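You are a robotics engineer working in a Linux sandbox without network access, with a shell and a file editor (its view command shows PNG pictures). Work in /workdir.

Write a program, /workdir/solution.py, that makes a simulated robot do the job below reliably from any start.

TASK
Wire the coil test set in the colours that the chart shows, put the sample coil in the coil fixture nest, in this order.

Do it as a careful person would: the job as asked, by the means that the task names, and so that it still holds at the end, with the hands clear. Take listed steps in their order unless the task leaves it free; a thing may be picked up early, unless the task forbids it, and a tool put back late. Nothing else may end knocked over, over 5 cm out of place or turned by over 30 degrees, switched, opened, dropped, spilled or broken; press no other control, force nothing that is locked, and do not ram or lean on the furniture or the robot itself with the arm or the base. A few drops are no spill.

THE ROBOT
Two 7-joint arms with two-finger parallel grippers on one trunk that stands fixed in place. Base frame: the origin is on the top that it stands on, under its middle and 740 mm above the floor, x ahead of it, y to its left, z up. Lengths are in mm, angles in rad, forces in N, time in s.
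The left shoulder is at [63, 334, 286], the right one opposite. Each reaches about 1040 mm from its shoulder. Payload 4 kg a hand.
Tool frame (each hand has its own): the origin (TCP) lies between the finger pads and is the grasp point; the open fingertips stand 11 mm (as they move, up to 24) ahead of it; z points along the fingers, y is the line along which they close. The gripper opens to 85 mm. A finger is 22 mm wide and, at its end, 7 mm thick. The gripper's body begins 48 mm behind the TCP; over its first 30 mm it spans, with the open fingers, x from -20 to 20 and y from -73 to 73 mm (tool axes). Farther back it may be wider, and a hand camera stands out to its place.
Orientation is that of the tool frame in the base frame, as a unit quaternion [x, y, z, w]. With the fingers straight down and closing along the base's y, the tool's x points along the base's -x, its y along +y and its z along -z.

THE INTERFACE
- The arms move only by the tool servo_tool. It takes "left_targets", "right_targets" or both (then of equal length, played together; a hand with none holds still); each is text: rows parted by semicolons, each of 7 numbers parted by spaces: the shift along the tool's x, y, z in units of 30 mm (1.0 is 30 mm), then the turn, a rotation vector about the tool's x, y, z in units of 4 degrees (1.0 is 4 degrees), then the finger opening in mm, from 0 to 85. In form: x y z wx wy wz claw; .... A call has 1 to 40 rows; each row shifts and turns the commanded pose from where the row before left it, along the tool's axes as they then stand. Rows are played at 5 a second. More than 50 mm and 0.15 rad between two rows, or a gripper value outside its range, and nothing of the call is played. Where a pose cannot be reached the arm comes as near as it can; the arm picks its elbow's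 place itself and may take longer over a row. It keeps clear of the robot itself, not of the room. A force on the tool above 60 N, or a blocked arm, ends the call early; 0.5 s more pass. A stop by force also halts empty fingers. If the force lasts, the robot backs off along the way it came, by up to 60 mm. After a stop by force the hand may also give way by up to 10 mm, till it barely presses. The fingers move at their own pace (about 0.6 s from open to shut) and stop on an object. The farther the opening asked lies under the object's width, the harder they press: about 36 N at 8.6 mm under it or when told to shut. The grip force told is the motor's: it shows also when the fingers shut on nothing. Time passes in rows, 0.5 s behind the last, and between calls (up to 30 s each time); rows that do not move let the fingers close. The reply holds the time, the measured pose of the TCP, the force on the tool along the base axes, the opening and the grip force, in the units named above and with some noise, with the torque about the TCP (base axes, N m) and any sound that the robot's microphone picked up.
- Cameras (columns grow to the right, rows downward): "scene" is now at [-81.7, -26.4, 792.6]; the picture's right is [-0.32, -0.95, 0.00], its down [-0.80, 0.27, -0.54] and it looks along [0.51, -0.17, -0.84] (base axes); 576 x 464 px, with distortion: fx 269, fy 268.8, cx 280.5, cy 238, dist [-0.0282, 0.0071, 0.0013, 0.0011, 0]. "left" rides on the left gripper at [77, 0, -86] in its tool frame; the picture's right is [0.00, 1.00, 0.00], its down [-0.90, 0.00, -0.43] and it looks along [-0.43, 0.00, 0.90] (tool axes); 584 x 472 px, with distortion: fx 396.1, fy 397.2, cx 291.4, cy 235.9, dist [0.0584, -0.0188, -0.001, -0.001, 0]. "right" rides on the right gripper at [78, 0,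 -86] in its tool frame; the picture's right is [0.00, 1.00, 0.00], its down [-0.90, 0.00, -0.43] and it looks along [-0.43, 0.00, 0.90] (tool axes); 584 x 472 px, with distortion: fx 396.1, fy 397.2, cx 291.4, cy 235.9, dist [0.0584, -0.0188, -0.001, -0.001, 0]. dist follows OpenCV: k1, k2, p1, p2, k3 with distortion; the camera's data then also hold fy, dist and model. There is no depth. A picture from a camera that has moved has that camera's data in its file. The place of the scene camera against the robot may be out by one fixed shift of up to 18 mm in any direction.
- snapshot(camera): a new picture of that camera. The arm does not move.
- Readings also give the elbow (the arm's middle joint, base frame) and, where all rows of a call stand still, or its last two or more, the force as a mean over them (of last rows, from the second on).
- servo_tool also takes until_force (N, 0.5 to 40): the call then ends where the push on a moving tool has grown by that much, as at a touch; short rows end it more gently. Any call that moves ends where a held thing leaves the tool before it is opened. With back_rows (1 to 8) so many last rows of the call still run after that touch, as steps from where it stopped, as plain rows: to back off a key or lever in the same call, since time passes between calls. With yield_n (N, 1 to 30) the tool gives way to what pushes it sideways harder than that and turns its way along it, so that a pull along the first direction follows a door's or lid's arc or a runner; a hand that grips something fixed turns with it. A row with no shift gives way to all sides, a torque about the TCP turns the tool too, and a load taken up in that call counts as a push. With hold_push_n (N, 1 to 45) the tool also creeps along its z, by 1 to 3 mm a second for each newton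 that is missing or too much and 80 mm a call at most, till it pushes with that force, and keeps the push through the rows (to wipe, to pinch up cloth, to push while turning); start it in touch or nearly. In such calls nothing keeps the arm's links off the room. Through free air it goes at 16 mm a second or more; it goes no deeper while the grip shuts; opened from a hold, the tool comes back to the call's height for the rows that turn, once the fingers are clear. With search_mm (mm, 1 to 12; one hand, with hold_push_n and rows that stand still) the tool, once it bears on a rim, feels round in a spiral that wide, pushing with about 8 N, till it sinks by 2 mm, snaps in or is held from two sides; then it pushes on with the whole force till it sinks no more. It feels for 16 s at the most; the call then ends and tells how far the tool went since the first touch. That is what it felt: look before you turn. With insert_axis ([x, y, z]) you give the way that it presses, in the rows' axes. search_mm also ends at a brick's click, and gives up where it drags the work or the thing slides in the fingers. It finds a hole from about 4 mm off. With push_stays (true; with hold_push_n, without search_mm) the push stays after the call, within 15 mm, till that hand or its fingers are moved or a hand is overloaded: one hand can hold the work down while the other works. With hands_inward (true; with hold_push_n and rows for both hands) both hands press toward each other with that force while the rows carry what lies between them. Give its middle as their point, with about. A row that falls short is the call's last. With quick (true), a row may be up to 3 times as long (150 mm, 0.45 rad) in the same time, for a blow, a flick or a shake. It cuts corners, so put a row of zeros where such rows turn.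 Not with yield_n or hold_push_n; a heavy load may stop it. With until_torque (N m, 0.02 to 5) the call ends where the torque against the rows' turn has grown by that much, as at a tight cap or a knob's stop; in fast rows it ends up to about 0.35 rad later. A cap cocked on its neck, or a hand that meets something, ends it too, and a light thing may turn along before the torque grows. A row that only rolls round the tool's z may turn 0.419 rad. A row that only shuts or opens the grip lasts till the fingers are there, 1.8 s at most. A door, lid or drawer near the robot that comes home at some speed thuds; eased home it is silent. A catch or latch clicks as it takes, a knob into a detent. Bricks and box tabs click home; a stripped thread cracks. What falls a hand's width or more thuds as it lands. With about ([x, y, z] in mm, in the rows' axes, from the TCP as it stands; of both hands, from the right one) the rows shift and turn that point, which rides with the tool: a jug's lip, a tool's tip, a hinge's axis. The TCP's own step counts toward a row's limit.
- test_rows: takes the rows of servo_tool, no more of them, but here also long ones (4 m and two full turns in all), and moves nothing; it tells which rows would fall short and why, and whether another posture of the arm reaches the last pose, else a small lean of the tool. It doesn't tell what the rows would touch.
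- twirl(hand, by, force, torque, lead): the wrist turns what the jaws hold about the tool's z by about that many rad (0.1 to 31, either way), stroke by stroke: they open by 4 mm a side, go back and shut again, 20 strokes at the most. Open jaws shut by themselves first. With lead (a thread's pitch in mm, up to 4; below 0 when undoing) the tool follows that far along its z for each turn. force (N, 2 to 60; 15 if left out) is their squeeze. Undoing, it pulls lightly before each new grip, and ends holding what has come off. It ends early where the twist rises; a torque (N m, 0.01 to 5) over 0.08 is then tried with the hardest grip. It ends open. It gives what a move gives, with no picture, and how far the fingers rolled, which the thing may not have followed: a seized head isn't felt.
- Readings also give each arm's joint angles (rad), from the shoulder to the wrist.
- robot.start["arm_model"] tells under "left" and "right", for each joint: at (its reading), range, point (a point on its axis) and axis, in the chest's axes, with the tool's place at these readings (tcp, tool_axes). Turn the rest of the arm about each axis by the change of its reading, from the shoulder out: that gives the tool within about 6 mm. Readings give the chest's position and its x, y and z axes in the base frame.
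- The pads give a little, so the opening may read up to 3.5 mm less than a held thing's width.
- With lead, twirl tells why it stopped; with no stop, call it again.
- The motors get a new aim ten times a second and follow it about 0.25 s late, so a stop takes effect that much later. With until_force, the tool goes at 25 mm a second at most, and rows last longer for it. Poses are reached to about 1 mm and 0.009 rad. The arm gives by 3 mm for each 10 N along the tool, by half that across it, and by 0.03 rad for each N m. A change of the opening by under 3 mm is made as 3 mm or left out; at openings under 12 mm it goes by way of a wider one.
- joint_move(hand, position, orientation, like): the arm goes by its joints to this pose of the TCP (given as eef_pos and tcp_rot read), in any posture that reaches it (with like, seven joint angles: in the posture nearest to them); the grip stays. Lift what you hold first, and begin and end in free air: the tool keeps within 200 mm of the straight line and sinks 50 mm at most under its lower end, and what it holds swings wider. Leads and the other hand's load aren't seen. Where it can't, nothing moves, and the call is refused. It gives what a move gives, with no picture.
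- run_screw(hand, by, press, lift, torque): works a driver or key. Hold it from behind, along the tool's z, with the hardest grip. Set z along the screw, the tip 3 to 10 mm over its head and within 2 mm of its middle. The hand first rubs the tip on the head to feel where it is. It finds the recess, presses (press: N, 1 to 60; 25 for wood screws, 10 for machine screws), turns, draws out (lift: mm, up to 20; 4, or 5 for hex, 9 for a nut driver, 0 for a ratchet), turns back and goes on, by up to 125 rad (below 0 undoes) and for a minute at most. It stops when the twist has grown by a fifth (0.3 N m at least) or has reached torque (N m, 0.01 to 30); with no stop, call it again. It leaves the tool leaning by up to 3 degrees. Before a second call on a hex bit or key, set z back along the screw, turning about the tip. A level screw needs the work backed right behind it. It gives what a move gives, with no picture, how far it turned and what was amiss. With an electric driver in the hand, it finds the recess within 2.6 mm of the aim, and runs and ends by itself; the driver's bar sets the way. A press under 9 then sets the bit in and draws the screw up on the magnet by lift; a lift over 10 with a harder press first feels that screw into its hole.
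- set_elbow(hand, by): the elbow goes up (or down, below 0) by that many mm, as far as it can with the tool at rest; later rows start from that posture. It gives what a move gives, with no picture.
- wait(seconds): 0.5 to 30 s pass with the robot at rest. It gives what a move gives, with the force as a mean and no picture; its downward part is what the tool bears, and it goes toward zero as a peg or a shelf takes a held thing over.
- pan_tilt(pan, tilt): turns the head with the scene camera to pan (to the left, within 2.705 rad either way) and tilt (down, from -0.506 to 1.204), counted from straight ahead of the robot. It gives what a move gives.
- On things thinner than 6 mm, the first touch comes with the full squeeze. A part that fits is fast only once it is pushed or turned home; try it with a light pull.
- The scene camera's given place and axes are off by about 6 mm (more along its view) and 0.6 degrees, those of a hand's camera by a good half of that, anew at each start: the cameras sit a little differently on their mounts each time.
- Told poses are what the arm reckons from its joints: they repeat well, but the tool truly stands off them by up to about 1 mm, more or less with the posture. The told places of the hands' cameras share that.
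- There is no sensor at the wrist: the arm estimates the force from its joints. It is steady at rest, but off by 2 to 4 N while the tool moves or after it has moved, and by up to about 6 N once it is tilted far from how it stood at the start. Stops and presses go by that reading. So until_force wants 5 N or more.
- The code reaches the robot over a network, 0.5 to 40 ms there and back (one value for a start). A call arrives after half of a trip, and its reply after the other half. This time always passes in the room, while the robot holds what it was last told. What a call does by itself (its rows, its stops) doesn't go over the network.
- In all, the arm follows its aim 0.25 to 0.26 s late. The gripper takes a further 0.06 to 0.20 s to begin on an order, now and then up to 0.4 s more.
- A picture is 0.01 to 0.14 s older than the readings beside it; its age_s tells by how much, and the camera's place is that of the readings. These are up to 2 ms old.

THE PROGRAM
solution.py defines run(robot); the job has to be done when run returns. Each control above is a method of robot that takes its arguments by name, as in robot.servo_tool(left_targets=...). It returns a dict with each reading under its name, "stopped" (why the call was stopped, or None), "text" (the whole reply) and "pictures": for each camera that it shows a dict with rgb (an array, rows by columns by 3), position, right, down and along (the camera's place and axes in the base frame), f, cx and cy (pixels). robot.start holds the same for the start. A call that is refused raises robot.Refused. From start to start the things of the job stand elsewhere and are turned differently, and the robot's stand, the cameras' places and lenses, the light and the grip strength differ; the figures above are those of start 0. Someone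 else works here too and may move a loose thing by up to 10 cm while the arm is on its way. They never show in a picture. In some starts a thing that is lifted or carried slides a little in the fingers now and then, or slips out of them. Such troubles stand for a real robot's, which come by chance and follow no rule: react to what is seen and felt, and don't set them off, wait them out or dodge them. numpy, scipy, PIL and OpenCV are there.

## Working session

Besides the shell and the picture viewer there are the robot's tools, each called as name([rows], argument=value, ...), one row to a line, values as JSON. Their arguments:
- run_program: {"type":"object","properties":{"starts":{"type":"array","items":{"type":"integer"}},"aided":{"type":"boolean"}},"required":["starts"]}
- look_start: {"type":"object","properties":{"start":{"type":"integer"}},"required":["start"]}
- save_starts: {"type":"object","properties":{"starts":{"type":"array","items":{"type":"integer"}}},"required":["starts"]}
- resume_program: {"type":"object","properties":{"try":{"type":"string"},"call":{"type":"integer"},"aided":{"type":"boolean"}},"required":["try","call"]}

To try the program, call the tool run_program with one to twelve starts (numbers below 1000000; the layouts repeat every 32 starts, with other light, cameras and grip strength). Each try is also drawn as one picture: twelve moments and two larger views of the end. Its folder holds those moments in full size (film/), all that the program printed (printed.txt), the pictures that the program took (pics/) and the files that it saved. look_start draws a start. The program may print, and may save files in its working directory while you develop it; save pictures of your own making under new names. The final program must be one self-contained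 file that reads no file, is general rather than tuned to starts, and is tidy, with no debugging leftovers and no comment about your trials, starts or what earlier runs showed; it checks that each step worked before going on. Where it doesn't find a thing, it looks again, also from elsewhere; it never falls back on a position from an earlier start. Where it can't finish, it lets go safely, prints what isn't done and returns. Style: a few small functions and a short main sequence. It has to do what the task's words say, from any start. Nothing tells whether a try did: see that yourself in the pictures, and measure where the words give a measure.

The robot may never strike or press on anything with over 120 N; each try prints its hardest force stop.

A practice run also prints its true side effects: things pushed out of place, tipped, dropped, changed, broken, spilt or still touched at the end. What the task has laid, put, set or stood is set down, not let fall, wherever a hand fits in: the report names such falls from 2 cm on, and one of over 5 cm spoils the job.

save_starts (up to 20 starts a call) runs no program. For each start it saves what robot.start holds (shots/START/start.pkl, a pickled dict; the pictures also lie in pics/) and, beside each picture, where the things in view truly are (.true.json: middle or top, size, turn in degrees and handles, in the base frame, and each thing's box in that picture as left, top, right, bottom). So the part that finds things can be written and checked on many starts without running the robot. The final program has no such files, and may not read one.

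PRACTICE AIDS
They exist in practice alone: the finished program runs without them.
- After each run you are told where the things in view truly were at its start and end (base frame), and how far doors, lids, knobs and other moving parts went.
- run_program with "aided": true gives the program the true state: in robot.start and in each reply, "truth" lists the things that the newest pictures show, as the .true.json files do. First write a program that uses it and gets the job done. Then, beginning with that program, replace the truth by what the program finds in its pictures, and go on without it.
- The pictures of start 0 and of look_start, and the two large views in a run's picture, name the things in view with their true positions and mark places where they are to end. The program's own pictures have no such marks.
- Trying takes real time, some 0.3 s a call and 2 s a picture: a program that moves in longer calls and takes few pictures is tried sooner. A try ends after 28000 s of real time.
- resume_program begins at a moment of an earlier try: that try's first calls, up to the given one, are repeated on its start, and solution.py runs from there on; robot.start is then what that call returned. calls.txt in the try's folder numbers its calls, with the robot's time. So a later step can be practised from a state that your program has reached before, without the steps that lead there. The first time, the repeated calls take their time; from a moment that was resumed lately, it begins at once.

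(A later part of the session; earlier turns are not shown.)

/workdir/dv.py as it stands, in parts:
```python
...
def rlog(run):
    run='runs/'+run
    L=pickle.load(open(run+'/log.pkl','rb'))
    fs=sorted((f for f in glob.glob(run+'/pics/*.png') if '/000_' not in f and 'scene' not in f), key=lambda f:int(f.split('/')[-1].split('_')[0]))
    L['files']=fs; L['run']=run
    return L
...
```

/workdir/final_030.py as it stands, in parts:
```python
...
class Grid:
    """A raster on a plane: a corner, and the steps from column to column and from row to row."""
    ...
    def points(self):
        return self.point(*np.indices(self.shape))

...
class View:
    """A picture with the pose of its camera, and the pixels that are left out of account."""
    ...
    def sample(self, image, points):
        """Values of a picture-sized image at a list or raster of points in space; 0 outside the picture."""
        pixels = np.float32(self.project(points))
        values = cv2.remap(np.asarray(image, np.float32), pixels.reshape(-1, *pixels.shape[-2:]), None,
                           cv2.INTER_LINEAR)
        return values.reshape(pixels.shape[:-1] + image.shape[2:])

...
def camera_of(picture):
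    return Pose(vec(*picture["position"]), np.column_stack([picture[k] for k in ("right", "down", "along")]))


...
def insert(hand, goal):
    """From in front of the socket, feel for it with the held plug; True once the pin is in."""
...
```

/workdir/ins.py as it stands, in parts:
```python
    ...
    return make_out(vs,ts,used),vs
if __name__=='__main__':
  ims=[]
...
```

run_program(starts=[1000,1001,1002,1003,1004,1005,1006,1007,1008,1009,1010,1011])

```text
start 1000: the program ran to its end; ended at 1245 s after 412 calls; force stops 0; side effects: none; picture: runs/030_start1000/film.png
truly, at the start (base frame, mm): red lead middle [545.0, -306.0, 2.0]; red plug middle [278.0, -323.0, 7.0], turned 94.0 degrees; red plug middle [811.0, -290.0, 7.0], turned -86.0 degrees; black lead middle [370.0, -223.0, 2.0]; black plug middle [112.0, -162.0, 7.0], turned 82.0 degrees; black plug middle [630.0, -274.0, 7.0], turned -92.0 degrees; yellow lead middle [382.0, -201.0, 3.0]; yellow plug middle [119.0, -247.0, 7.0], turned 99.0 degrees; yellow plug middle [645.0, -156.0, 7.0], turned -80.0 degrees; green lead middle [471.0, -237.0, 3.0]; green plug middle [209.0, -276.0, 7.0], turned 92.0 degrees; green plug middle [732.0, -231.0, 7.0], turned -105.0 degrees; blue lead middle [484.0, -139.0, 2.0]; blue plug middle [217.0, -134.0, 7.0], turned 89.0 degrees; blue plug middle [751.0, -144.0, 7.0], turned -91.0 degrees; sample coil middle [830.0, -227.0, 21.0], turned 36.0 degrees
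truly, at the end (base frame, mm): red lead middle [248.0, -253.0, 14.0]; red plug middle [315.0, -114.0, 30.0], turned -174.0 degrees; red plug middle [205.0, -113.0, 30.0], turned 0.0 degrees; black lead middle [300.0, -233.0, 13.0]; black plug middle [461.0, -113.0, 30.0], turned 0.0 degrees; black plug middle [155.0, -113.0, 30.0], turned 0.0 degrees; yellow lead middle [432.0, -252.0, 11.0]; yellow plug middle [365.0, -113.0, 30.0], turned -10.0 degrees; yellow plug middle [507.0, -113.0, 30.0], turned 0.0 degrees; green lead middle [613.0, -252.0, 11.0]; green plug middle [553.0, -113.0, 30.0], turned 0.0 degrees; green plug middle [695.0, -114.0, 30.0], turned 0.0 degrees; blue lead middle [587.0, -170.0, 27.0]; blue plug middle [599.0, -113.0, 30.0], turned -153.0 degrees; blue plug middle [745.0, -113.0, 30.0], turned 180.0 degrees; sample coil middle [530.0, -45.0, 83.0], turned -1.0 degrees
The test set is wired and the coil is in its nest.

start 1001: the program ran to its end; ended at 1684 s after 542 calls; force stops 0; side effects: none; picture: runs/030_start1001/film.png
truly, at the start (base frame, mm): red lead middle [580.0, -203.0, 3.0]; red plug middle [315.0, -187.0, 7.0], turned 81.0 degrees; red plug middle [847.0, -202.0, 7.0], turned -90.0 degrees; black lead middle [373.0, -195.0, 2.0]; black plug middle [111.0, -246.0, 7.0], turned 101.0 degrees; black plug middle [637.0, -154.0, 7.0], turned -84.0 degrees; yellow lead middle [485.0, -305.0, 2.0]; yellow plug middle [220.0, -271.0, 7.0], turned 81.0 degrees; yellow plug middle [750.0, -339.0, 7.0], turned -97.0 degrees; green lead middle [494.0, -233.0, 2.0]; green plug middle [227.0, -237.0, 7.0], turned 90.0 degrees; green plug middle [761.0, -236.0, 7.0], turned -91.0 degrees;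 blue lead middle [452.0, -141.0, 2.0]; blue plug middle [185.0, -136.0, 7.0], turned 89.0 degrees; blue plug middle [719.0, -145.0, 7.0], turned -91.0 degrees; sample coil middle [893.0, -47.0, 21.0], turned -48.0 degrees
truly, at the end (base frame, mm): red lead middle [261.0, -252.0, 11.0]; red plug middle [315.0, -113.0, 30.0], turned 178.0 degrees; red plug middle [205.0, -113.0, 30.0], turned 0.0 degrees; black lead middle [291.0, -226.0, 18.0]; black plug middle [461.0, -113.0, 30.0], turned -180.0 degrees; black plug middle [155.0, -113.0, 30.0], turned -180.0 degrees; yellow lead middle [440.0, -252.0, 13.0]; yellow plug middle [507.0, -113.0, 30.0], turned 0.0 degrees; yellow plug middle [365.0, -113.0, 30.0], turned 0.0 degrees; green lead middle [613.0, -252.0, 12.0]; green plug middle [553.0, -113.0, 30.0], turned 0.0 degrees; green plug middle [695.0, -113.0, 30.0], turned 0.0 degrees; blue lead middle [667.0, -253.0, 13.0]; blue plug middle [599.0, -113.0, 30.0], turned 0.0 degrees; blue plug middle [745.0, -113.0, 30.0], turned 0.0 degrees; sample coil middle [529.0, -45.0, 83.0], turned 1.0 degrees
The test set is wired and the coil is in its nest.

start 1002: the program ran to its end; ended at 1335 s after 435 calls; force stops 0; side effects: none; picture: runs/030_start1002/film.png
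truly, at the start (base frame, mm): red lead middle [371.0, -289.0, 3.0]; red plug middle [106.0, -265.0, 7.0], turned 85.0 degrees; red plug middle [634.0, -333.0, 7.0], turned -105.0 degrees; black lead middle [481.0, -307.0, 2.0]; black plug middle [214.0, -307.0, 7.0], turned 90.0 degrees; black plug middle [748.0, -307.0, 7.0], turned -90.0 degrees; yellow lead middle [555.0, -272.0, 2.0]; yellow plug middle [288.0, -266.0, 7.0], turned 89.0 degrees; yellow plug middle [822.0, -278.0, 7.0], turned -91.0 degrees; green lead middle [391.0, -158.0, 2.0]; green plug middle [125.0, -170.0, 7.0], turned 93.0 degrees; green plug middle [658.0, -147.0, 7.0], turned -87.0 degrees; blue lead middle [516.0, -174.0, 2.0]; blue plug middle [250.0, -200.0, 7.0], turned 95.0 degrees; blue plug middle [782.0, -149.0, 7.0], turned -85.0 degrees; sample coil middle [852.0, -224.0, 21.0], turned -165.0 degrees
truly, at the end (base frame, mm): red lead middle [246.0, -252.0, 12.0]; red plug middle [315.0, -113.0, 30.0], turned 0.0 degrees; red plug middle [205.0, -113.0, 30.0], turned 0.0 degrees; black lead middle [307.0, -233.0, 12.0]; black plug middle [155.0, -113.0, 30.0], turned 0.0 degrees; black plug middle [461.0, -113.0, 30.0], turned 0.0 degrees; yellow lead middle [456.0, -250.0, 10.0]; yellow plug middle [365.0, -113.0, 30.0], turned 0.0 degrees; yellow plug middle [507.0, -113.0, 30.0], turned 0.0 degrees; green lead middle [627.0, -253.0, 12.0]; green plug middle [553.0, -113.0, 30.0], turned -14.0 degrees; blue lead middle [653.0, -251.0, 15.0]; blue plug middle [599.0, -113.0, 30.0], turned -4.0 degrees; sample coil middle [530.0, -44.0, 83.0], turned 176.0 degrees; coil fixture nest top [530.0, -45.0, 62.0], turned 0.0 degrees; wiring chart middle [470.0, 219.0,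 203.0], turned 0.0 degrees
The test set is wired and the coil is in its nest.

start 1003: the program ran to its end; ended at 1537 s after 497 calls; force stops 0; side effects: none; picture: runs/030_start1003/film.png
truly, at the start (base frame, mm): red lead middle [475.0, -327.0, 2.0]; red plug middle [208.0, -337.0, 7.0], turned 92.0 degrees; red plug middle [741.0, -318.0, 7.0], turned -88.0 degrees; black lead middle [523.0, -290.0, 2.0]; black plug middle [256.0, -292.0, 7.0], turned 90.0 degrees; black plug middle [790.0, -288.0, 7.0], turned -90.0 degrees; yellow lead middle [573.0, -166.0, 2.0]; yellow plug middle [306.0, -161.0, 7.0], turned 89.0 degrees; yellow plug middle [840.0, -171.0, 7.0], turned -91.0 degrees; green lead middle [394.0, -229.0, 2.0]; green plug middle [128.0, -243.0, 7.0], turned 93.0 degrees; green plug middle [661.0, -216.0, 7.0], turned -87.0 degrees; blue lead middle [533.0, -124.0, 2.0]; blue plug middle [266.0, -126.0, 7.0], turned 90.0 degrees; blue plug middle [800.0, -122.0, 7.0], turned -90.0 degrees; sample coil middle [929.0, -236.0, 21.0], turned 4.0 degrees
truly, at the end (base frame, mm): red lead middle [268.0, -252.0, 10.0]; red plug middle [315.0, -113.0, 30.0], turned 0.0 degrees; red plug middle [205.0, -113.0, 30.0], turned 0.0 degrees; black lead middle [311.0, -234.0, 14.0]; black plug middle [461.0, -113.0, 30.0], turned 0.0 degrees; black plug middle [155.0, -113.0, 30.0], turned 0.0 degrees; yellow lead middle [441.0, -252.0, 12.0]; yellow plug middle [365.0, -113.0, 30.0], turned 0.0 degrees; yellow plug middle [507.0, -113.0, 30.0], turned 0.0 degrees; green lead middle [622.0, -251.0, 10.0]; green plug middle [553.0, -113.0, 30.0], turned 0.0 degrees; green plug middle [695.0, -113.0, 30.0], turned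 0.0 degrees; blue lead middle [667.0, -200.0, 20.0]; blue plug middle [599.0, -113.0, 30.0], turned -86.0 degrees; blue plug middle [745.0, -113.0, 30.0], turned -88.0 degrees; sample coil middle [530.0, -45.0, 83.0], turned 2.0 degrees
The test set is wired and the coil is in its nest.

start 1004: the program ran to its end; ended at 2791 s after 1266 calls; force stops 0; side effects: none; picture: runs/030_start1004/film.png
truly, at the start (base frame, mm): red lead middle [582.0, -280.0, 2.0]; red plug middle [322.0, -342.0, 7.0], turned 99.0 degrees; red plug middle [842.0, -220.0, 7.0], turned -77.0 degrees; black lead middle [456.0, -303.0, 3.0]; black plug middle [206.0, -314.0, 7.0], turned 117.0 degrees; black plug middle [704.0, -293.0, 7.0], turned -59.0 degrees; yellow lead middle [373.0, -218.0, 3.0]; yellow plug middle [111.0, -259.0, 7.0], turned 95.0 degrees; yellow plug middle [631.0, -152.0, 7.0], turned -76.0 degrees; green lead middle [547.0, -135.0, 2.0]; green plug middle [280.0, -126.0, 7.0], turned 88.0 degrees; green plug middle [813.0, -143.0, 7.0], turned -92.0 degrees; blue lead middle [552.0, -185.0, 2.0]; blue plug middle [285.0, -190.0, 7.0], turned 92.0 degrees; blue plug middle [819.0, -181.0, 7.0], turned -89.0 degrees; sample coil middle [819.0, -300.0, 21.0], turned -126.0 degrees
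truly, at the end (base frame, mm): red lead middle [251.0, -253.0, 14.0]; red plug middle [205.0, -113.0, 30.0], turned 0.0 degrees; red plug middle [315.0, -113.0, 30.0], turned 180.0 degrees; black lead middle [307.0, -233.0, 12.0]; black plug middle [155.0, -113.0, 30.0], turned 0.0 degrees; black plug middle [461.0, -113.0, 30.0], turned 1.0 degrees; yellow lead middle [443.0, -252.0, 12.0]; yellow plug middle [507.0, -113.0, 30.0], turned 0.0 degrees; yellow plug middle [365.0, -113.0, 30.0], turned 1.0 degrees; green lead middle [620.0, -252.0, 12.0]; green plug middle [553.0, -113.0, 30.0], turned 0.0 degrees; green plug middle [695.0, -113.0, 30.0], turned 0.0 degrees; blue lead middle [667.0, -251.0, 11.0]; blue plug middle [599.0, -113.0, 30.0], turned 0.0 degrees; blue plug middle [745.0, -113.0, 30.0], turned 0.0 degrees; sample coil middle [531.0, -43.0, 83.0], turned -89.0 degrees
The test set is wired and the coil is in its nest.

start 1005: the program ran to its end; ended at 1120 s after 367 calls; force stops 0; side effects: none; picture: runs/030_start1005/film.png
truly, at the start (base frame, mm): red lead middle [568.0, -311.0, 3.0]; red plug middle [302.0, -326.0, 7.0], turned 92.0 degrees; red plug middle [835.0, -296.0, 7.0], turned -87.0 degrees; black lead middle [482.0, -307.0, 2.0]; black plug middle [217.0, -310.0, 7.0], turned 95.0 degrees; black plug middle [748.0, -314.0, 7.0], turned -87.0 degrees; yellow lead middle [506.0, -254.0, 2.0]; yellow plug middle [239.0, -254.0, 7.0], turned 91.0 degrees; yellow plug middle [773.0, -249.0, 7.0], turned -89.0 degrees; green lead middle [567.0, -210.0, 2.0]; green plug middle [316.0, -192.0, 7.0], turned 66.0 degrees; green plug middle [822.0, -171.0, 7.0], turned -97.0 degrees; blue lead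 middle [450.0, -184.0, 3.0]; blue plug middle [186.0, -153.0, 7.0], turned 85.0 degrees; blue plug middle [714.0, -222.0, 7.0], turned -94.0 degrees; sample coil middle [862.0, -105.0, 21.0], turned -4.0 degrees
truly, at the end (base frame, mm): red lead middle [250.0, -253.0, 18.0]; red plug middle [315.0, -113.0, 30.0], turned -180.0 degrees; red plug middle [205.0, -113.0, 30.0], turned 0.0 degrees; black lead middle [303.0, -234.0, 11.0]; black plug middle [155.0, -113.0, 30.0], turned 0.0 degrees; black plug middle [461.0, -113.0, 30.0], turned 0.0 degrees; yellow lead middle [447.0, -252.0, 11.0]; yellow plug middle [365.0, -113.0, 30.0], turned 0.0 degrees; yellow plug middle [507.0, -113.0, 30.0], turned 112.0 degrees; green lead middle [628.0, -253.0, 14.0]; green plug middle [553.0, -113.0, 30.0], turned -28.0 degrees; blue lead middle [666.0, -252.0, 11.0]; blue plug middle [599.0, -114.0, 30.0], turned 0.0 degrees; blue plug middle [745.0, -113.0, 30.0], turned 0.0 degrees; sample coil middle [530.0, -44.0, 83.0], turned 0.0 degrees; coil fixture nest top [530.0, -45.0, 62.0], turned 0.0 degrees
The test set is wired and the coil is in its nest.

start 1006: the program ran to its end; ended at 1177 s after 392 calls; force stops 0; side effects: none; picture: runs/030_start1006/film.png
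truly, at the start (base frame, mm): red lead middle [374.0, -273.0, 3.0]; red plug middle [110.0, -237.0, 7.0], turned 81.0 degrees; red plug middle [629.0, -344.0, 7.0], turned -113.0 degrees; black lead middle [538.0, -314.0, 3.0]; black plug middle [274.0, -291.0, 7.0], turned 80.0 degrees; black plug middle [804.0, -316.0, 7.0], turned -93.0 degrees; yellow lead middle [475.0, -294.0, 3.0]; yellow plug middle [214.0, -342.0, 7.0], turned 96.0 degrees; yellow plug middle [728.0, -212.0, 7.0], turned -64.0 degrees; green lead middle [581.0, -240.0, 2.0]; green plug middle [317.0, -205.0, 7.0], turned 82.0 degrees; green plug middle [846.0, -275.0, 7.0], turned -97.0 degrees; blue lead middle [451.0, -174.0, 2.0]; blue plug middle [184.0, -184.0, 7.0], turned 92.0 degrees; blue plug middle [718.0, -165.0, 7.0], turned -88.0 degrees; sample coil middle [882.0, -149.0, 21.0], turned 139.0 degrees
truly, at the end (base frame, mm): red lead middle [268.0, -252.0, 11.0]; red plug middle [315.0, -113.0, 30.0], turned 0.0 degrees; red plug middle [205.0, -113.0, 30.0], turned 0.0 degrees; black lead middle [303.0, -234.0, 16.0]; black plug middle [461.0, -113.0, 30.0], turned 0.0 degrees; black plug middle [155.0, -113.0, 30.0], turned 0.0 degrees; yellow lead middle [434.0, -252.0, 10.0]; yellow plug middle [365.0, -113.0, 30.0], turned 0.0 degrees; yellow plug middle [507.0, -113.0, 30.0], turned 0.0 degrees; green lead middle [628.0, -252.0, 12.0]; green plug middle [553.0, -113.0, 30.0], turned 0.0 degrees; blue lead middle [662.0, -251.0, 10.0]; blue plug middle [599.0, -113.0, 30.0], turned 0.0 degrees; blue plug middle [745.0, -113.0, 30.0], turned 0.0 degrees; sample coil middle [531.0, -45.0, 83.0], turned -179.0 degrees; coil fixture nest top [530.0, -45.0, 62.0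], turned 0.0 degrees
The test set is wired and the coil is in its nest.

start 1007: the program ran to its end; ended at 1420 s after 467 calls; force stops 0; side effects: none; picture: runs/030_start1007/film.png
truly, at the start (base frame, mm): red lead middle [570.0, -307.0, 2.0]; red plug middle [305.0, -345.0, 7.0], turned 98.0 degrees; red plug middle [834.0, -266.0, 7.0], turned -81.0 degrees; black lead middle [396.0, -232.0, 3.0]; black plug middle [144.0, -169.0, 7.0], turned 95.0 degrees; black plug middle [650.0, -301.0, 10.0], turned -97.0 degrees; yellow lead middle [479.0, -300.0, 2.0]; yellow plug middle [215.0, -341.0, 7.0], turned 99.0 degrees; yellow plug middle [743.0, -260.0, 7.0], turned -83.0 degrees; green lead middle [373.0, -220.0, 3.0]; green plug middle [106.0, -230.0, 7.0], turned 91.0 degrees; green plug middle [639.0, -207.0, 7.0], turned -88.0 degrees; blue lead middle [352.0, -130.0, 2.0]; blue plug middle [85.0, -135.0, 7.0], turned 91.0 degrees; blue plug middle [619.0, -126.0, 7.0], turned -89.0 degrees; sample coil middle [835.0, -175.0, 21.0], turned -132.0 degrees
truly, at the end (base frame, mm): red lead middle [253.0, -253.0, 12.0]; red plug middle [315.0, -114.0, 30.0], turned 0.0 degrees; red plug middle [205.0, -113.0, 30.0], turned 0.0 degrees; black lead middle [310.0, -232.0, 11.0]; black plug middle [461.0, -113.0, 30.0], turned 0.0 degrees; black plug middle [155.0, -113.0, 30.0], turned 0.0 degrees; yellow lead middle [446.0, -252.0, 14.0]; yellow plug middle [507.0, -113.0, 30.0], turned 0.0 degrees; yellow plug middle [365.0, -113.0, 30.0], turned 0.0 degrees; green lead middle [628.0, -252.0, 11.0]; green plug middle [553.0, -113.0, 30.0], turned 0.0 degrees; green plug middle [695.0, -113.0, 30.0], turned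 0.0 degrees; blue lead middle [696.0, -194.0, 16.0]; blue plug middle [599.0, -113.0, 30.0], turned 180.0 degrees; blue plug middle [745.0, -113.0, 30.0], turned -7.0 degrees; sample coil middle [530.0, -45.0, 83.0], turned -89.0 degrees
The test set is wired and the coil is in its nest.

start 1008: the program ran to its end; ended at 1448 s after 450 calls; force stops 0; side effects: none; picture: runs/030_start1008/film.png
truly, at the start (base frame, mm): red lead middle [548.0, -349.0, 2.0]; red plug middle [281.0, -351.0, 7.0], turned 90.0 degrees; red plug middle [815.0, -347.0, 7.0], turned -90.0 degrees; black lead middle [394.0, -268.0, 2.0]; black plug middle [134.0, -238.0, 7.0], turned 94.0 degrees; black plug middle [654.0, -305.0, 7.0], turned -89.0 degrees; yellow lead middle [495.0, -257.0, 3.0]; yellow plug middle [230.0, -261.0, 7.0], turned 96.0 degrees; yellow plug middle [759.0, -284.0, 7.0], turned -92.0 degrees; green lead middle [553.0, -208.0, 2.0]; green plug middle [287.0, -222.0, 7.0], turned 91.0 degrees; green plug middle [820.0, -193.0, 7.0], turned -87.0 degrees; blue lead middle [601.0, -126.0, 2.0]; blue plug middle [336.0, -161.0, 7.0], turned 98.0 degrees; blue plug middle [865.0, -89.0, 7.0], turned -78.0 degrees; sample coil middle [857.0, -260.0, 21.0], turned 90.0 degrees
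truly, at the end (base frame, mm): red lead middle [286.0, -248.0, 11.0]; red plug middle [315.0, -113.0, 30.0], turned 0.0 degrees; red plug middle [205.0, -114.0, 30.0], turned 0.0 degrees; black lead middle [311.0, -232.0, 13.0]; black plug middle [461.0, -113.0, 31.0], turned 98.0 degrees; black plug middle [155.0, -113.0, 30.0], turned 0.0 degrees; yellow lead middle [444.0, -251.0, 10.0]; yellow plug middle [507.0, -113.0, 30.0], turned 0.0 degrees; yellow plug middle [365.0, -113.0, 30.0], turned 0.0 degrees; green lead middle [621.0, -251.0, 11.0]; green plug middle [553.0, -113.0, 30.0], turned 0.0 degrees; green plug middle [695.0, -113.0, 30.0], turned 0.0 degrees; blue lead middle [661.0, -251.0, 12.0]; blue plug middle [599.0, -113.0, 30.0], turned 0.0 degrees; sample coil middle [531.0, -44.0, 83.0], turned 92.0 degrees; coil fixture nest top [530.0, -45.0, 62.0], turned 0.0 degrees
The test set is wired and the coil is in its nest.

start 1009: the program ran to its end; ended at 1183 s after 388 calls; force stops 0; side effects: none; picture: runs/030_start1009/film.png
truly, at the start (base frame, mm): red lead middle [536.0, -321.0, 2.0]; red plug middle [269.0, -326.0, 7.0], turned 91.0 degrees; red plug middle [803.0, -316.0, 7.0], turned -89.0 degrees; black lead middle [498.0, -287.0, 2.0]; black plug middle [231.0, -291.0, 7.0], turned 91.0 degrees; black plug middle [765.0, -283.0, 7.0], turned -89.0 degrees; yellow lead middle [566.0, -164.0, 4.0]; yellow plug middle [313.0, -109.0, 7.0], turned 97.0 degrees; yellow plug middle [821.0, -200.0, 7.0], turned -81.0 degrees; green lead middle [404.0, -177.0, 3.0]; green plug middle [141.0, -220.0, 7.0], turned 96.0 degrees; green plug middle [667.0, -129.0, 7.0], turned -82.0 degrees; blue lead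 middle [479.0, -188.0, 2.0]; blue plug middle [215.0, -181.0, 7.0], turned 96.0 degrees; blue plug middle [743.0, -174.0, 7.0], turned -88.0 degrees; sample coil middle [850.0, -121.0, 21.0], turned 36.0 degrees
truly, at the end (base frame, mm): red lead middle [246.0, -252.0, 13.0]; red plug middle [315.0, -113.0, 30.0], turned 177.0 degrees; red plug middle [205.0, -113.0, 30.0], turned 0.0 degrees; black lead middle [305.0, -233.0, 12.0]; black plug middle [155.0, -113.0, 30.0], turned 0.0 degrees; black plug middle [461.0, -113.0, 30.0], turned 0.0 degrees; yellow lead middle [440.0, -252.0, 11.0]; yellow plug middle [507.0, -113.0, 30.0], turned 0.0 degrees; yellow plug middle [365.0, -113.0, 30.0], turned 0.0 degrees; green lead middle [620.0, -251.0, 10.0]; green plug middle [553.0, -113.0, 30.0], turned 0.0 degrees; blue lead middle [665.0, -251.0, 10.0]; blue plug middle [599.0, -113.0, 30.0], turned 0.0 degrees; sample coil middle [530.0, -45.0, 83.0], turned 0.0 degrees; coil fixture nest top [530.0, -45.0, 62.0], turned 0.0 degrees; wiring chart middle [482.0, 209.0, 203.0], turned 0.0 degrees
The test set is wired and the coil is in its nest.

start 1010: the program ran to its end; ended at 1544 s after 489 calls; force stops 0; side effects: none; picture: runs/030_start1010/film.png
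truly, at the start (base frame, mm): red lead middle [575.0, -350.0, 2.0]; red plug middle [308.0, -344.0, 7.0], turned 89.0 degrees; red plug middle [842.0, -355.0, 7.0], turned -91.0 degrees; black lead middle [449.0, -304.0, 2.0]; black plug middle [182.0, -302.0, 7.0], turned 90.0 degrees; black plug middle [716.0, -306.0, 7.0], turned -90.0 degrees; yellow lead middle [408.0, -144.0, 2.0]; yellow plug middle [141.0, -140.0, 7.0], turned 89.0 degrees; yellow plug middle [675.0, -148.0, 7.0], turned -91.0 degrees; green lead middle [571.0, -170.0, 3.0]; green plug middle [307.0, -206.0, 7.0], turned 100.0 degrees; green plug middle [836.0, -145.0, 7.0], turned -83.0 degrees; blue lead middle [484.0, -193.0, 2.0]; blue plug middle [219.0, -176.0, 7.0], turned 88.0 degrees; blue plug middle [747.0, -197.0, 7.0], turned -80.0 degrees; sample coil middle [978.0, -52.0, 21.0], turned 20.0 degrees
truly, at the end (base frame, mm): red lead middle [250.0, -254.0, 15.0]; red plug middle [315.0, -114.0, 30.0], turned -177.0 degrees; red plug middle [205.0, -113.0, 30.0], turned 0.0 degrees; black lead middle [309.0, -235.0, 17.0]; black plug middle [155.0, -113.0, 30.0], turned -180.0 degrees; black plug middle [461.0, -113.0, 30.0], turned 180.0 degrees; yellow lead middle [438.0, -253.0, 12.0]; yellow plug middle [365.0, -113.0, 30.0], turned 0.0 degrees; yellow plug middle [507.0, -113.0, 30.0], turned 0.0 degrees; green lead middle [625.0, -253.0, 12.0]; green plug middle [695.0, -113.0, 30.0], turned 0.0 degrees; green plug middle [553.0, -113.0, 30.0], turned 0.0 degrees; blue lead middle [665.0, -251.0, 11.0]; blue plug middle [599.0, -113.0, 30.0], turned 0.0 degrees; blue plug middle [745.0, -113.0, 30.0], turned 0.0 degrees; sample coil middle [528.0, -45.0, 83.0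], turned 0.0 degrees
The test set is wired and the coil is in its nest.

start 1011: the program ran to its end; ended at 1186 s after 399 calls; force stops 0; side effects: none; picture: runs/030_start1011/film.png
truly, at the start (base frame, mm): red lead middle [382.0, -307.0, 2.0]; red plug middle [119.0, -263.0, 7.0], turned 84.0 degrees; red plug middle [645.0, -346.0, 7.0], turned -98.0 degrees; black lead middle [563.0, -178.0, 2.0]; black plug middle [297.0, -199.0, 7.0], turned 95.0 degrees; black plug middle [830.0, -157.0, 7.0], turned -85.0 degrees; yellow lead middle [498.0, -304.0, 3.0]; yellow plug middle [233.0, -320.0, 7.0], turned 90.0 degrees; yellow plug middle [764.0, -307.0, 7.0], turned -91.0 degrees; green lead middle [506.0, -264.0, 2.0]; green plug middle [239.0, -266.0, 7.0], turned 90.0 degrees; green plug middle [773.0, -262.0, 7.0], turned -90.0 degrees; blue lead middle [415.0, -133.0, 2.0]; blue plug middle [148.0, -126.0, 7.0], turned 89.0 degrees; blue plug middle [682.0, -140.0, 7.0], turned -91.0 degrees; sample coil middle [849.0, -264.0, 21.0], turned 146.0 degrees
truly, at the end (base frame, mm): red lead middle [264.0, -252.0, 13.0]; red plug middle [315.0, -113.0, 30.0], turned 0.0 degrees; red plug middle [205.0, -113.0, 30.0], turned 0.0 degrees; black lead middle [312.0, -233.0, 14.0]; black plug middle [155.0, -113.0, 30.0], turned 0.0 degrees; black plug middle [461.0, -113.0, 30.0], turned 180.0 degrees; yellow lead middle [430.0, -253.0, 15.0]; yellow plug middle [507.0, -113.0, 30.0], turned -29.0 degrees; yellow plug middle [365.0, -113.0, 30.0], turned -146.0 degrees; green lead middle [602.0, -182.0, 20.0]; green plug middle [553.0, -113.0, 30.0], turned 19.0 degrees; green plug middle [695.0, -113.0, 30.0],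 turned 0.0 degrees; blue lead middle [666.0, -251.0, 11.0]; blue plug middle [599.0, -113.0, 30.0], turned -28.0 degrees; blue plug middle [745.0, -113.0, 30.0], turned 0.0 degrees; sample coil middle [530.0, -45.0, 83.0], turned 180.0 degrees
The test set is wired and the coil is in its nest.
```

```bash
cd /workdir; cmp solution.py final_030.py && echo same; ls runs/030_start1004 runs/030_start1004/film | head -40; ls runs/030_start1004/pics | wc -l; sed -n 1,12p runs/030_start1004/calls.txt | cut -c1-220
```

```text
same
runs/030_start1004:
calls.txt
film
film.png
pics
printed.txt
solution.py

runs/030_start1004/film:
00_0s.png
01_45s.png
02_143s.png
03_243s.png
04_424s.png
05_619s.png
06_999s.png
07_1414s.png
08_1743s.png
09_2035s.png
10_2504s.png
11_2791s.png
418
1 1.6 s servo_tool
2 4.7 s joint_move
3 9.5 s joint_move
4 9.5 s snapshot
5 11.3 s servo_tool
6 11.3 s snapshot
7 13.7 s servo_tool
8 13.8 s snapshot
9 19.3 s joint_move
10 19.4 s snapshot
11 23.3 s joint_move
12 24.7 s servo_tool
```

View /workdir/runs/030_start1004/film.png

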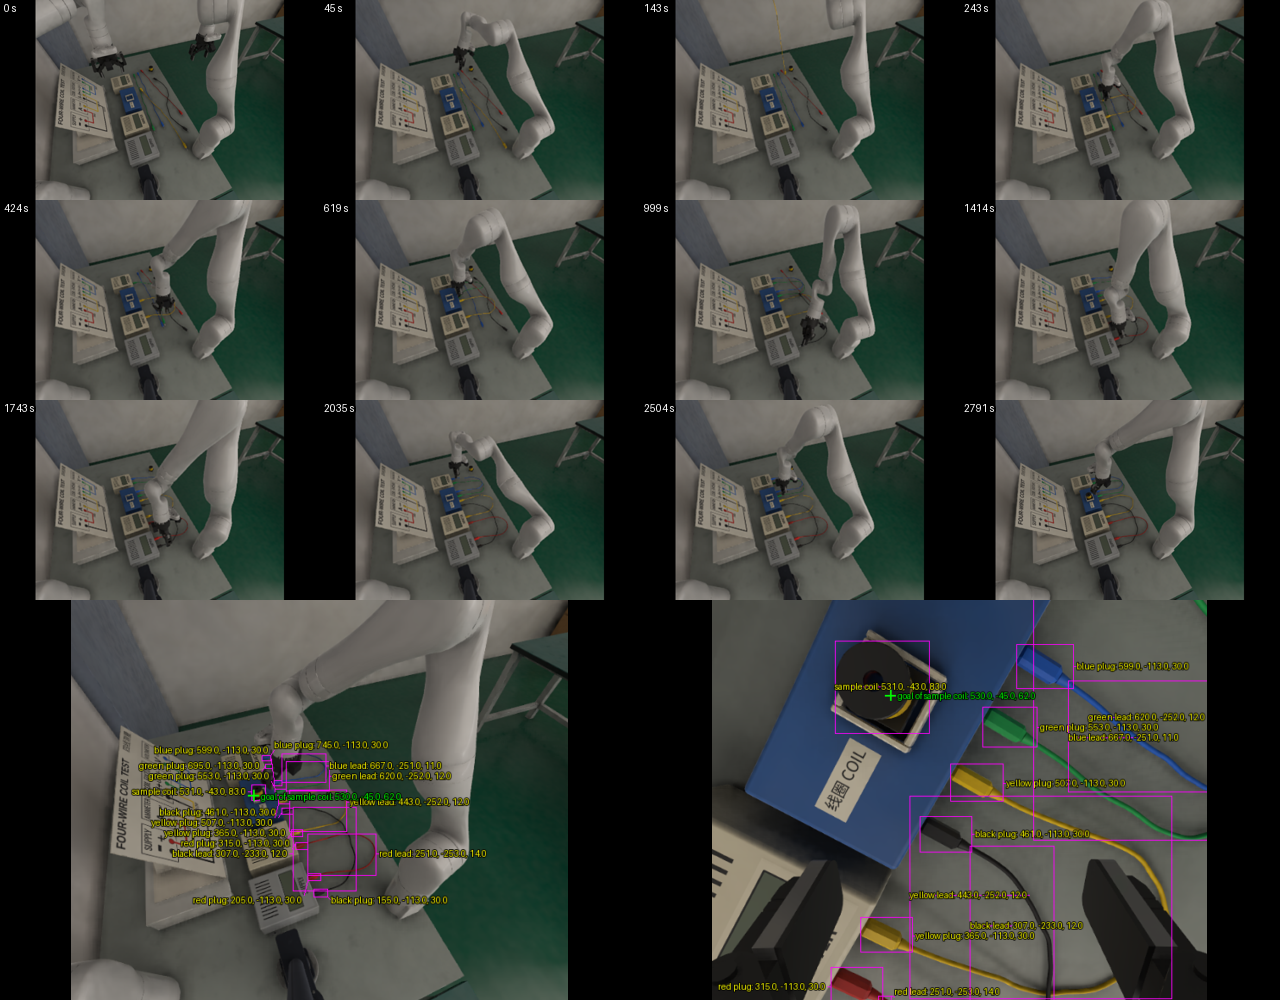

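```bash
cd /workdir && cat > row.py <<'E'
import sys,glob,json,importlib.util
sys.path.insert(0,'.')
from final_030 import *
def load(run):
    out=[]
    for f in sorted(glob.glob(run+'/pics/*.png'),key=lambda f:int(f.split('/')[-1].split('_')[0])):
        if 'scene' in f or '/000_' in f: continue
        j=json.load(open(f[:-4]+'.json')); out.append((f,j))
    return out
def view(f,j):
    pic=dict(j); pic['rgb']=cv2.imread(f); return View(pic,camera_of(pic))
if __name__=='__main__':
  ims=[]
  for run in sorted(glob.glob('runs/%s_start*'%sys.argv[1])):
    P=load(run); side=np.sign(np.median([j['position'][1] for f,j in P]))
    idx=[k for k in range(len(P)-5) if all(215<P[k+i][1]['position'][2]<300 for i in range(6)) and np.ptp([P[k+i][1]['position'][0] for i in range(6)])>500 and np.ptp([P[k+i][1]['position'][1] for i in range(6)])<70]
    k=idx[-1]; vs=[view(*P[k+i]) for i in range(6)]
    y0=np.median([v.camera.at[1] for v in vs])
    g=Grid((100,y0-side*75,30),(0.5,0,0),(0,side*0.5,0),1600,150); pts=g.points()
    near=np.argmin([np.abs(pts[...,0]-v.camera.at[0]) for v in vs],0)
    im=np.zeros(g.shape+(3,),np.float32)
    for i,v in enumerate(vs): im[near==i]=(v.sample(v.rgb,pts)*130/np.median(v.rgb))[near==i]
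    im=np.uint8(np.clip(im,0,255)); cv2.putText(im,'%s pic %d of %d'%(run[14:],k,len(P)),(3,145),0,.5,(255,255,255)); ims.append(im)
  cv2.imwrite('v/a.png',np.vstack(ims))
E
python3 row.py 030
```

```text
(no output)
```

View /workdir/v/a.png

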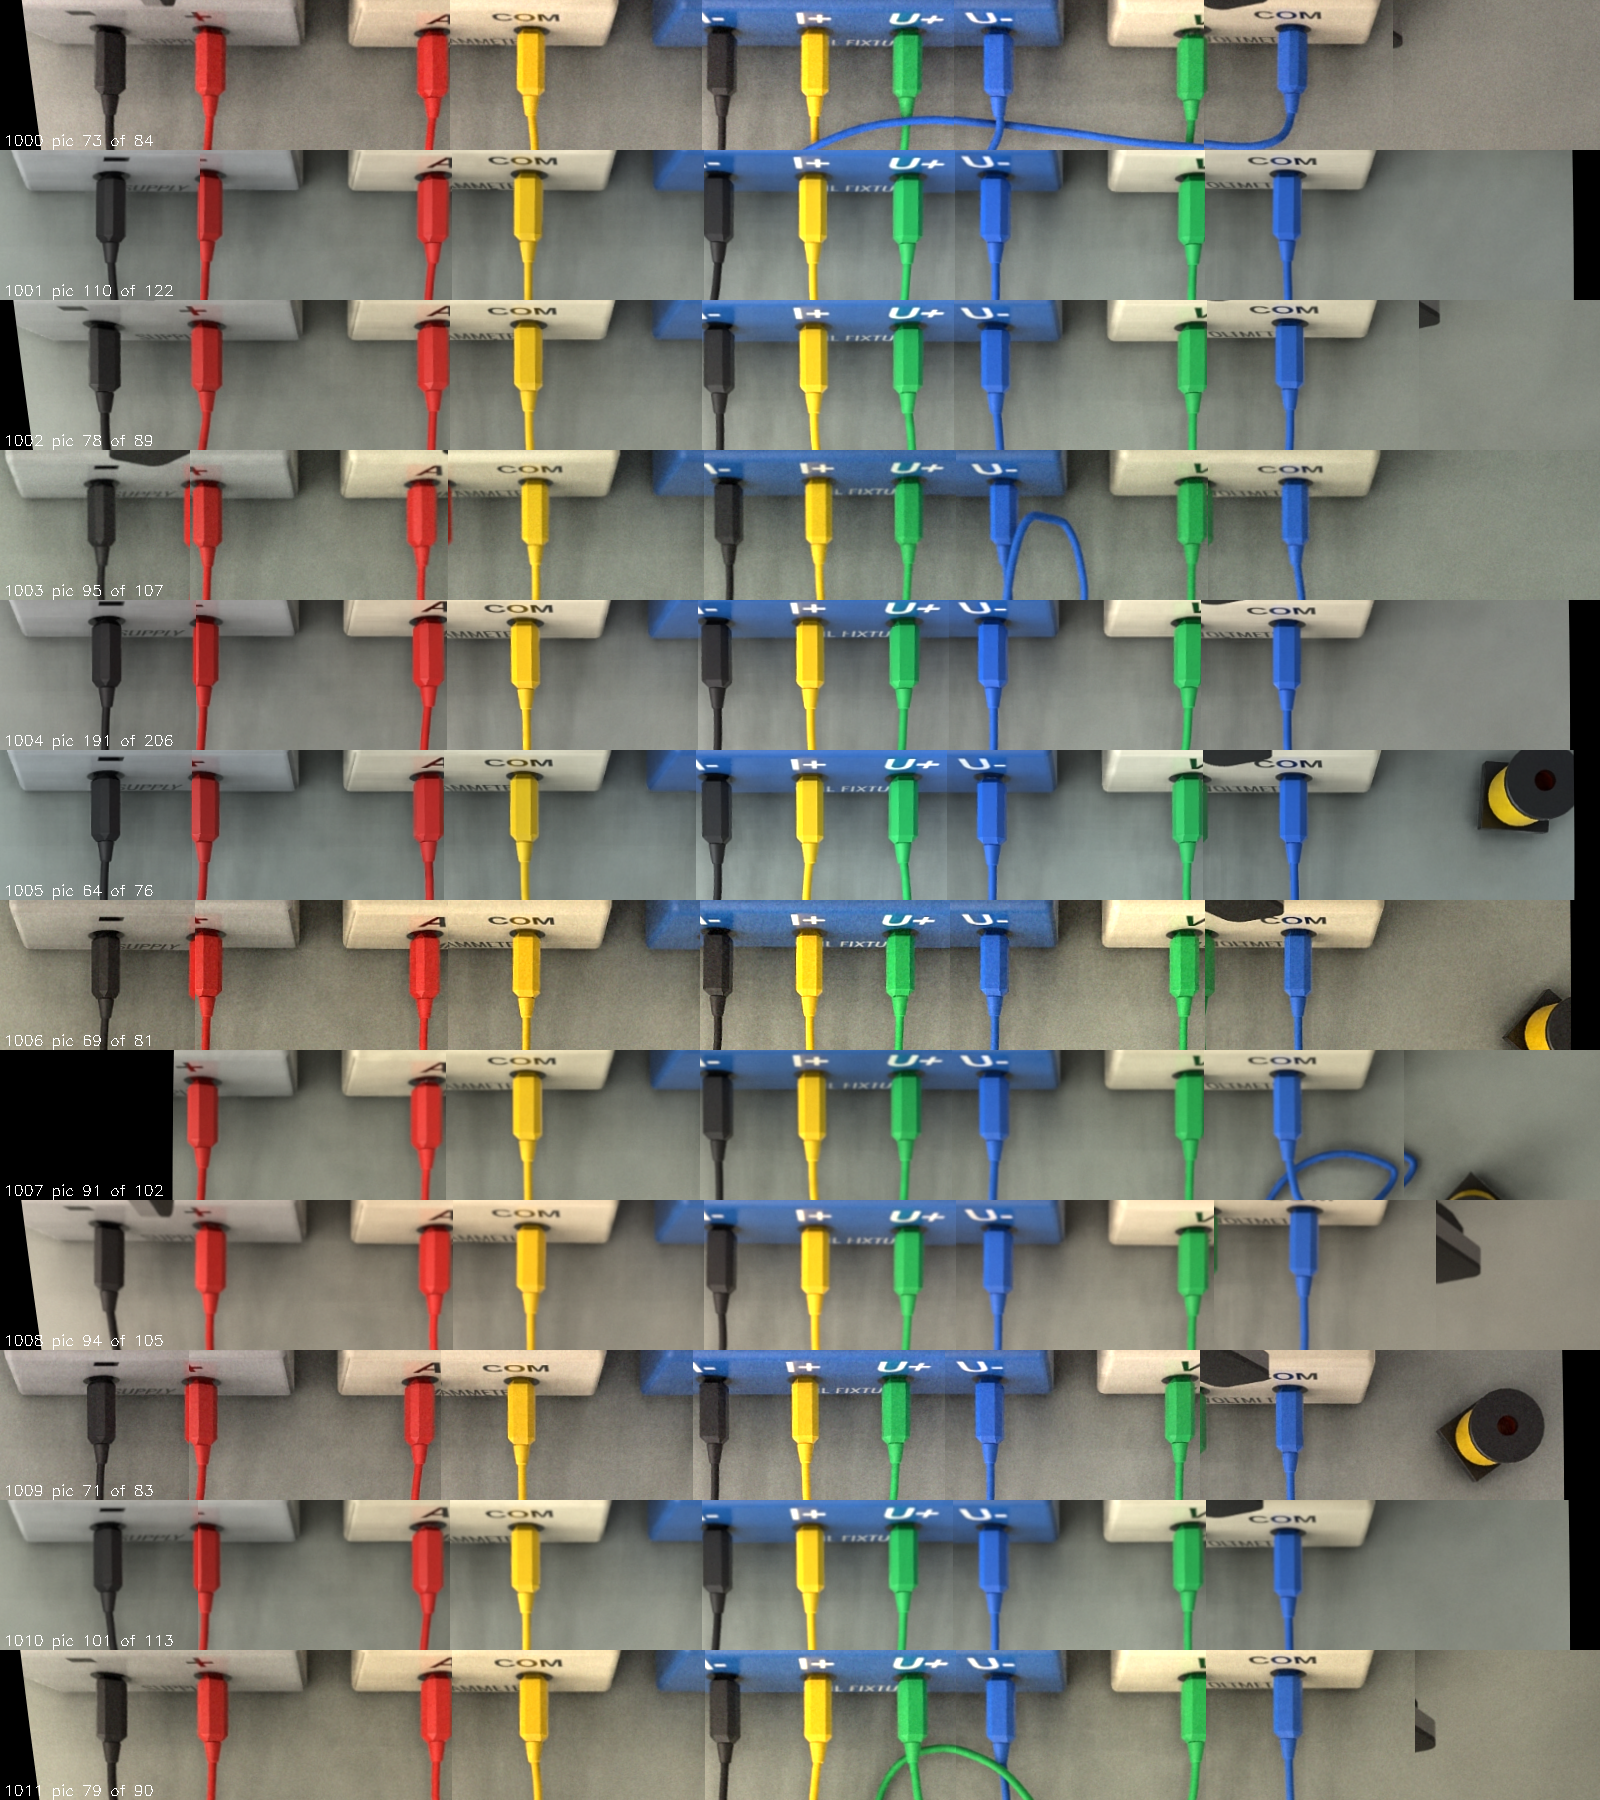

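```bash
cd /workdir && python3 - <<'E'
from row import *
run='runs/030_start1004'; P=load(run)
calls=[l.split() for l in open(run+'/calls.txt')]
snaps=[(int(c[0]),float(c[1])) for c in calls if c[3]=='snapshot']
print(len(P),len(snaps))
line=''
for k,((f,j),(n,t)) in enumerate(zip(P,snaps)):
    gap=n-snaps[k-1][0] if k else 0
    if gap>8: print(line); line='%d #%d t%d (+%d):'%(k,n,t,gap)
    line+=' %d,%d,%d'%tuple(j['position'])
print(line)
E
```

```text
206 206
 519,-388,231 520,-306,116 311,-389,223 760,-388,229 519,-200,205 624,-231,191 414,-232,191 277,-288,183 719,-275,192 340,-447,234 672,-447,235 470,-301,187 543,-70,251 220,-234,421 519,-233,421 821,-229,421 615,-100,208 642,-206,208
18 #67 t193 (+19): 220,-228,422 520,-228,422 822,-229,422 685,-171,209 746,-261,208
23 #96 t262 (+20): 219,-232,422 519,-232,422 822,-230,422 814,-88,207 805,-198,209
28 #125 t382 (+21): 822,-229,422 522,-230,422 220,-233,422 302,-263,208 305,-153,209
33 #146 t433 (+13): 220,-233,421 519,-233,422 822,-230,422
36 #173 t546 (+23): 821,-230,422 521,-230,422 220,-234,421 296,-262,208 307,-153,209
41 #198 t632 (+17): 821,-230,422 522,-230,422 220,-233,422 492,-121,209 596,-151,208
46 #226 t692 (+20): 822,-230,422 522,-230,422 220,-232,422 817,-126,208 817,-233,209
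51 #256 t815 (+21): 822,-230,421 522,-231,422 220,-234,421 366,-314,208 366,-205,209
56 #288 t894 (+24): 822,-230,421 522,-230,422 220,-234,421 224,-357,208 172,-266,209
61 #316 t1019 (+20): 219,-233,422 519,-232,422 822,-229,422 507,-213,208 526,-319,208
66 #346 t1095 (+21): 219,-233,422 519,-232,422 822,-230,421 889,-194,413 67,-150,422 328,-393,209 308,-288,209
73 #379 t1227 (+20): 219,-233,422 519,-233,421 822,-229,421 890,-193,413 67,-150,422 564,-218,208 574,-326,209
80 #413 t1310 (+21): 219,-228,422 520,-228,422 821,-229,422 134,-164,232 260,-163,231 385,-163,231 511,-163,231 637,-163,231 764,-160,232 211,-133,234 102,-133,235
91 #463 t1403 (+19): 259,-133,234 150,-134,235
93 #482 t1433 (+17): 369,-134,235 260,-134,235
95 #504 t1475 (+20): 418,-130,234 308,-129,234
97 #528 t1521 (+20): 515,-133,234 406,-132,235
99 #553 t1564 (+21): 653,-132,234 545,-132,235
101 #576 t1603 (+21): 749,-132,234 641,-132,235
103 #598 t1637 (+20): 798,-131,235 690,-132,235
105 #624 t1679 (+22): 822,-230,422 522,-231,422 219,-233,421 135,-164,232 260,-164,232 385,-163,231 511,-163,231 636,-163,231 764,-160,233 211,-134,234 101,-134,235
116 #674 t1769 (+19): 259,-133,235 151,-133,236
118 #693 t1799 (+17): 368,-133,234 260,-134,235
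120 #715 t1840 (+20): 418,-128,235 307,-129,234
122 #739 t1887 (+20): 516,-132,234 407,-132,235
124 #764 t1928 (+21): 608,-133,233 498,-133,235
126 #789 t1973 (+23): 653,-132,234 544,-132,235
128 #812 t2012 (+21): 798,-131,234 690,-132,235
130 #837 t2053 (+23): 822,-229,422 521,-230,422 220,-233,422 133,-164,231 260,-164,232 385,-163,232 511,-163,231 636,-163,231 764,-160,232 210,-133,234 102,-134,235
141 #887 t2143 (+19): 259,-134,235 151,-134,236
143 #906 t2174 (+17): 370,-133,235 259,-133,235
145 #930 t2221 (+20): 419,-129,234 307,-129,234
147 #952 t2263 (+18): 515,-132,234 406,-133,235
149 #977 t2306 (+21): 607,-132,234 498,-132,235
151 #1002 t2351 (+23): 653,-132,234 544,-132,235
153 #1029 t2402 (+25): 822,-229,422 521,-230,422 219,-234,421 134,-164,232 260,-163,232 386,-163,231 511,-163,231 637,-163,232 764,-160,232 799,-131,234 690,-130,236
164 #1077 t2481 (+23): 604,-133,236 496,-134,234
166 #1101 t2519 (+22): 821,-229,421 522,-230,422 220,-233,422 134,-164,232 260,-164,232 385,-163,231 511,-163,231 636,-163,231 764,-160,232 749,-131,234 641,-131,235
177 #1151 t2605 (+25): 822,-229,421 521,-230,422 220,-234,422 134,-164,232 260,-163,232 385,-163,232 511,-163,231 637,-163,231 764,-159,232 748,-131,235 641,-130,235
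188 #1201 t2690 (+25): 822,-230,422 522,-230,422 219,-234,422 135,-164,232 260,-163,232 385,-163,231 511,-163,231 636,-162,231 764,-160,232 821,-252,217 822,-354,217 876,-293,139 569,-1,248 569,-2,214 563,2,214 572,-7,214 528,8,279 527,-94,280
```

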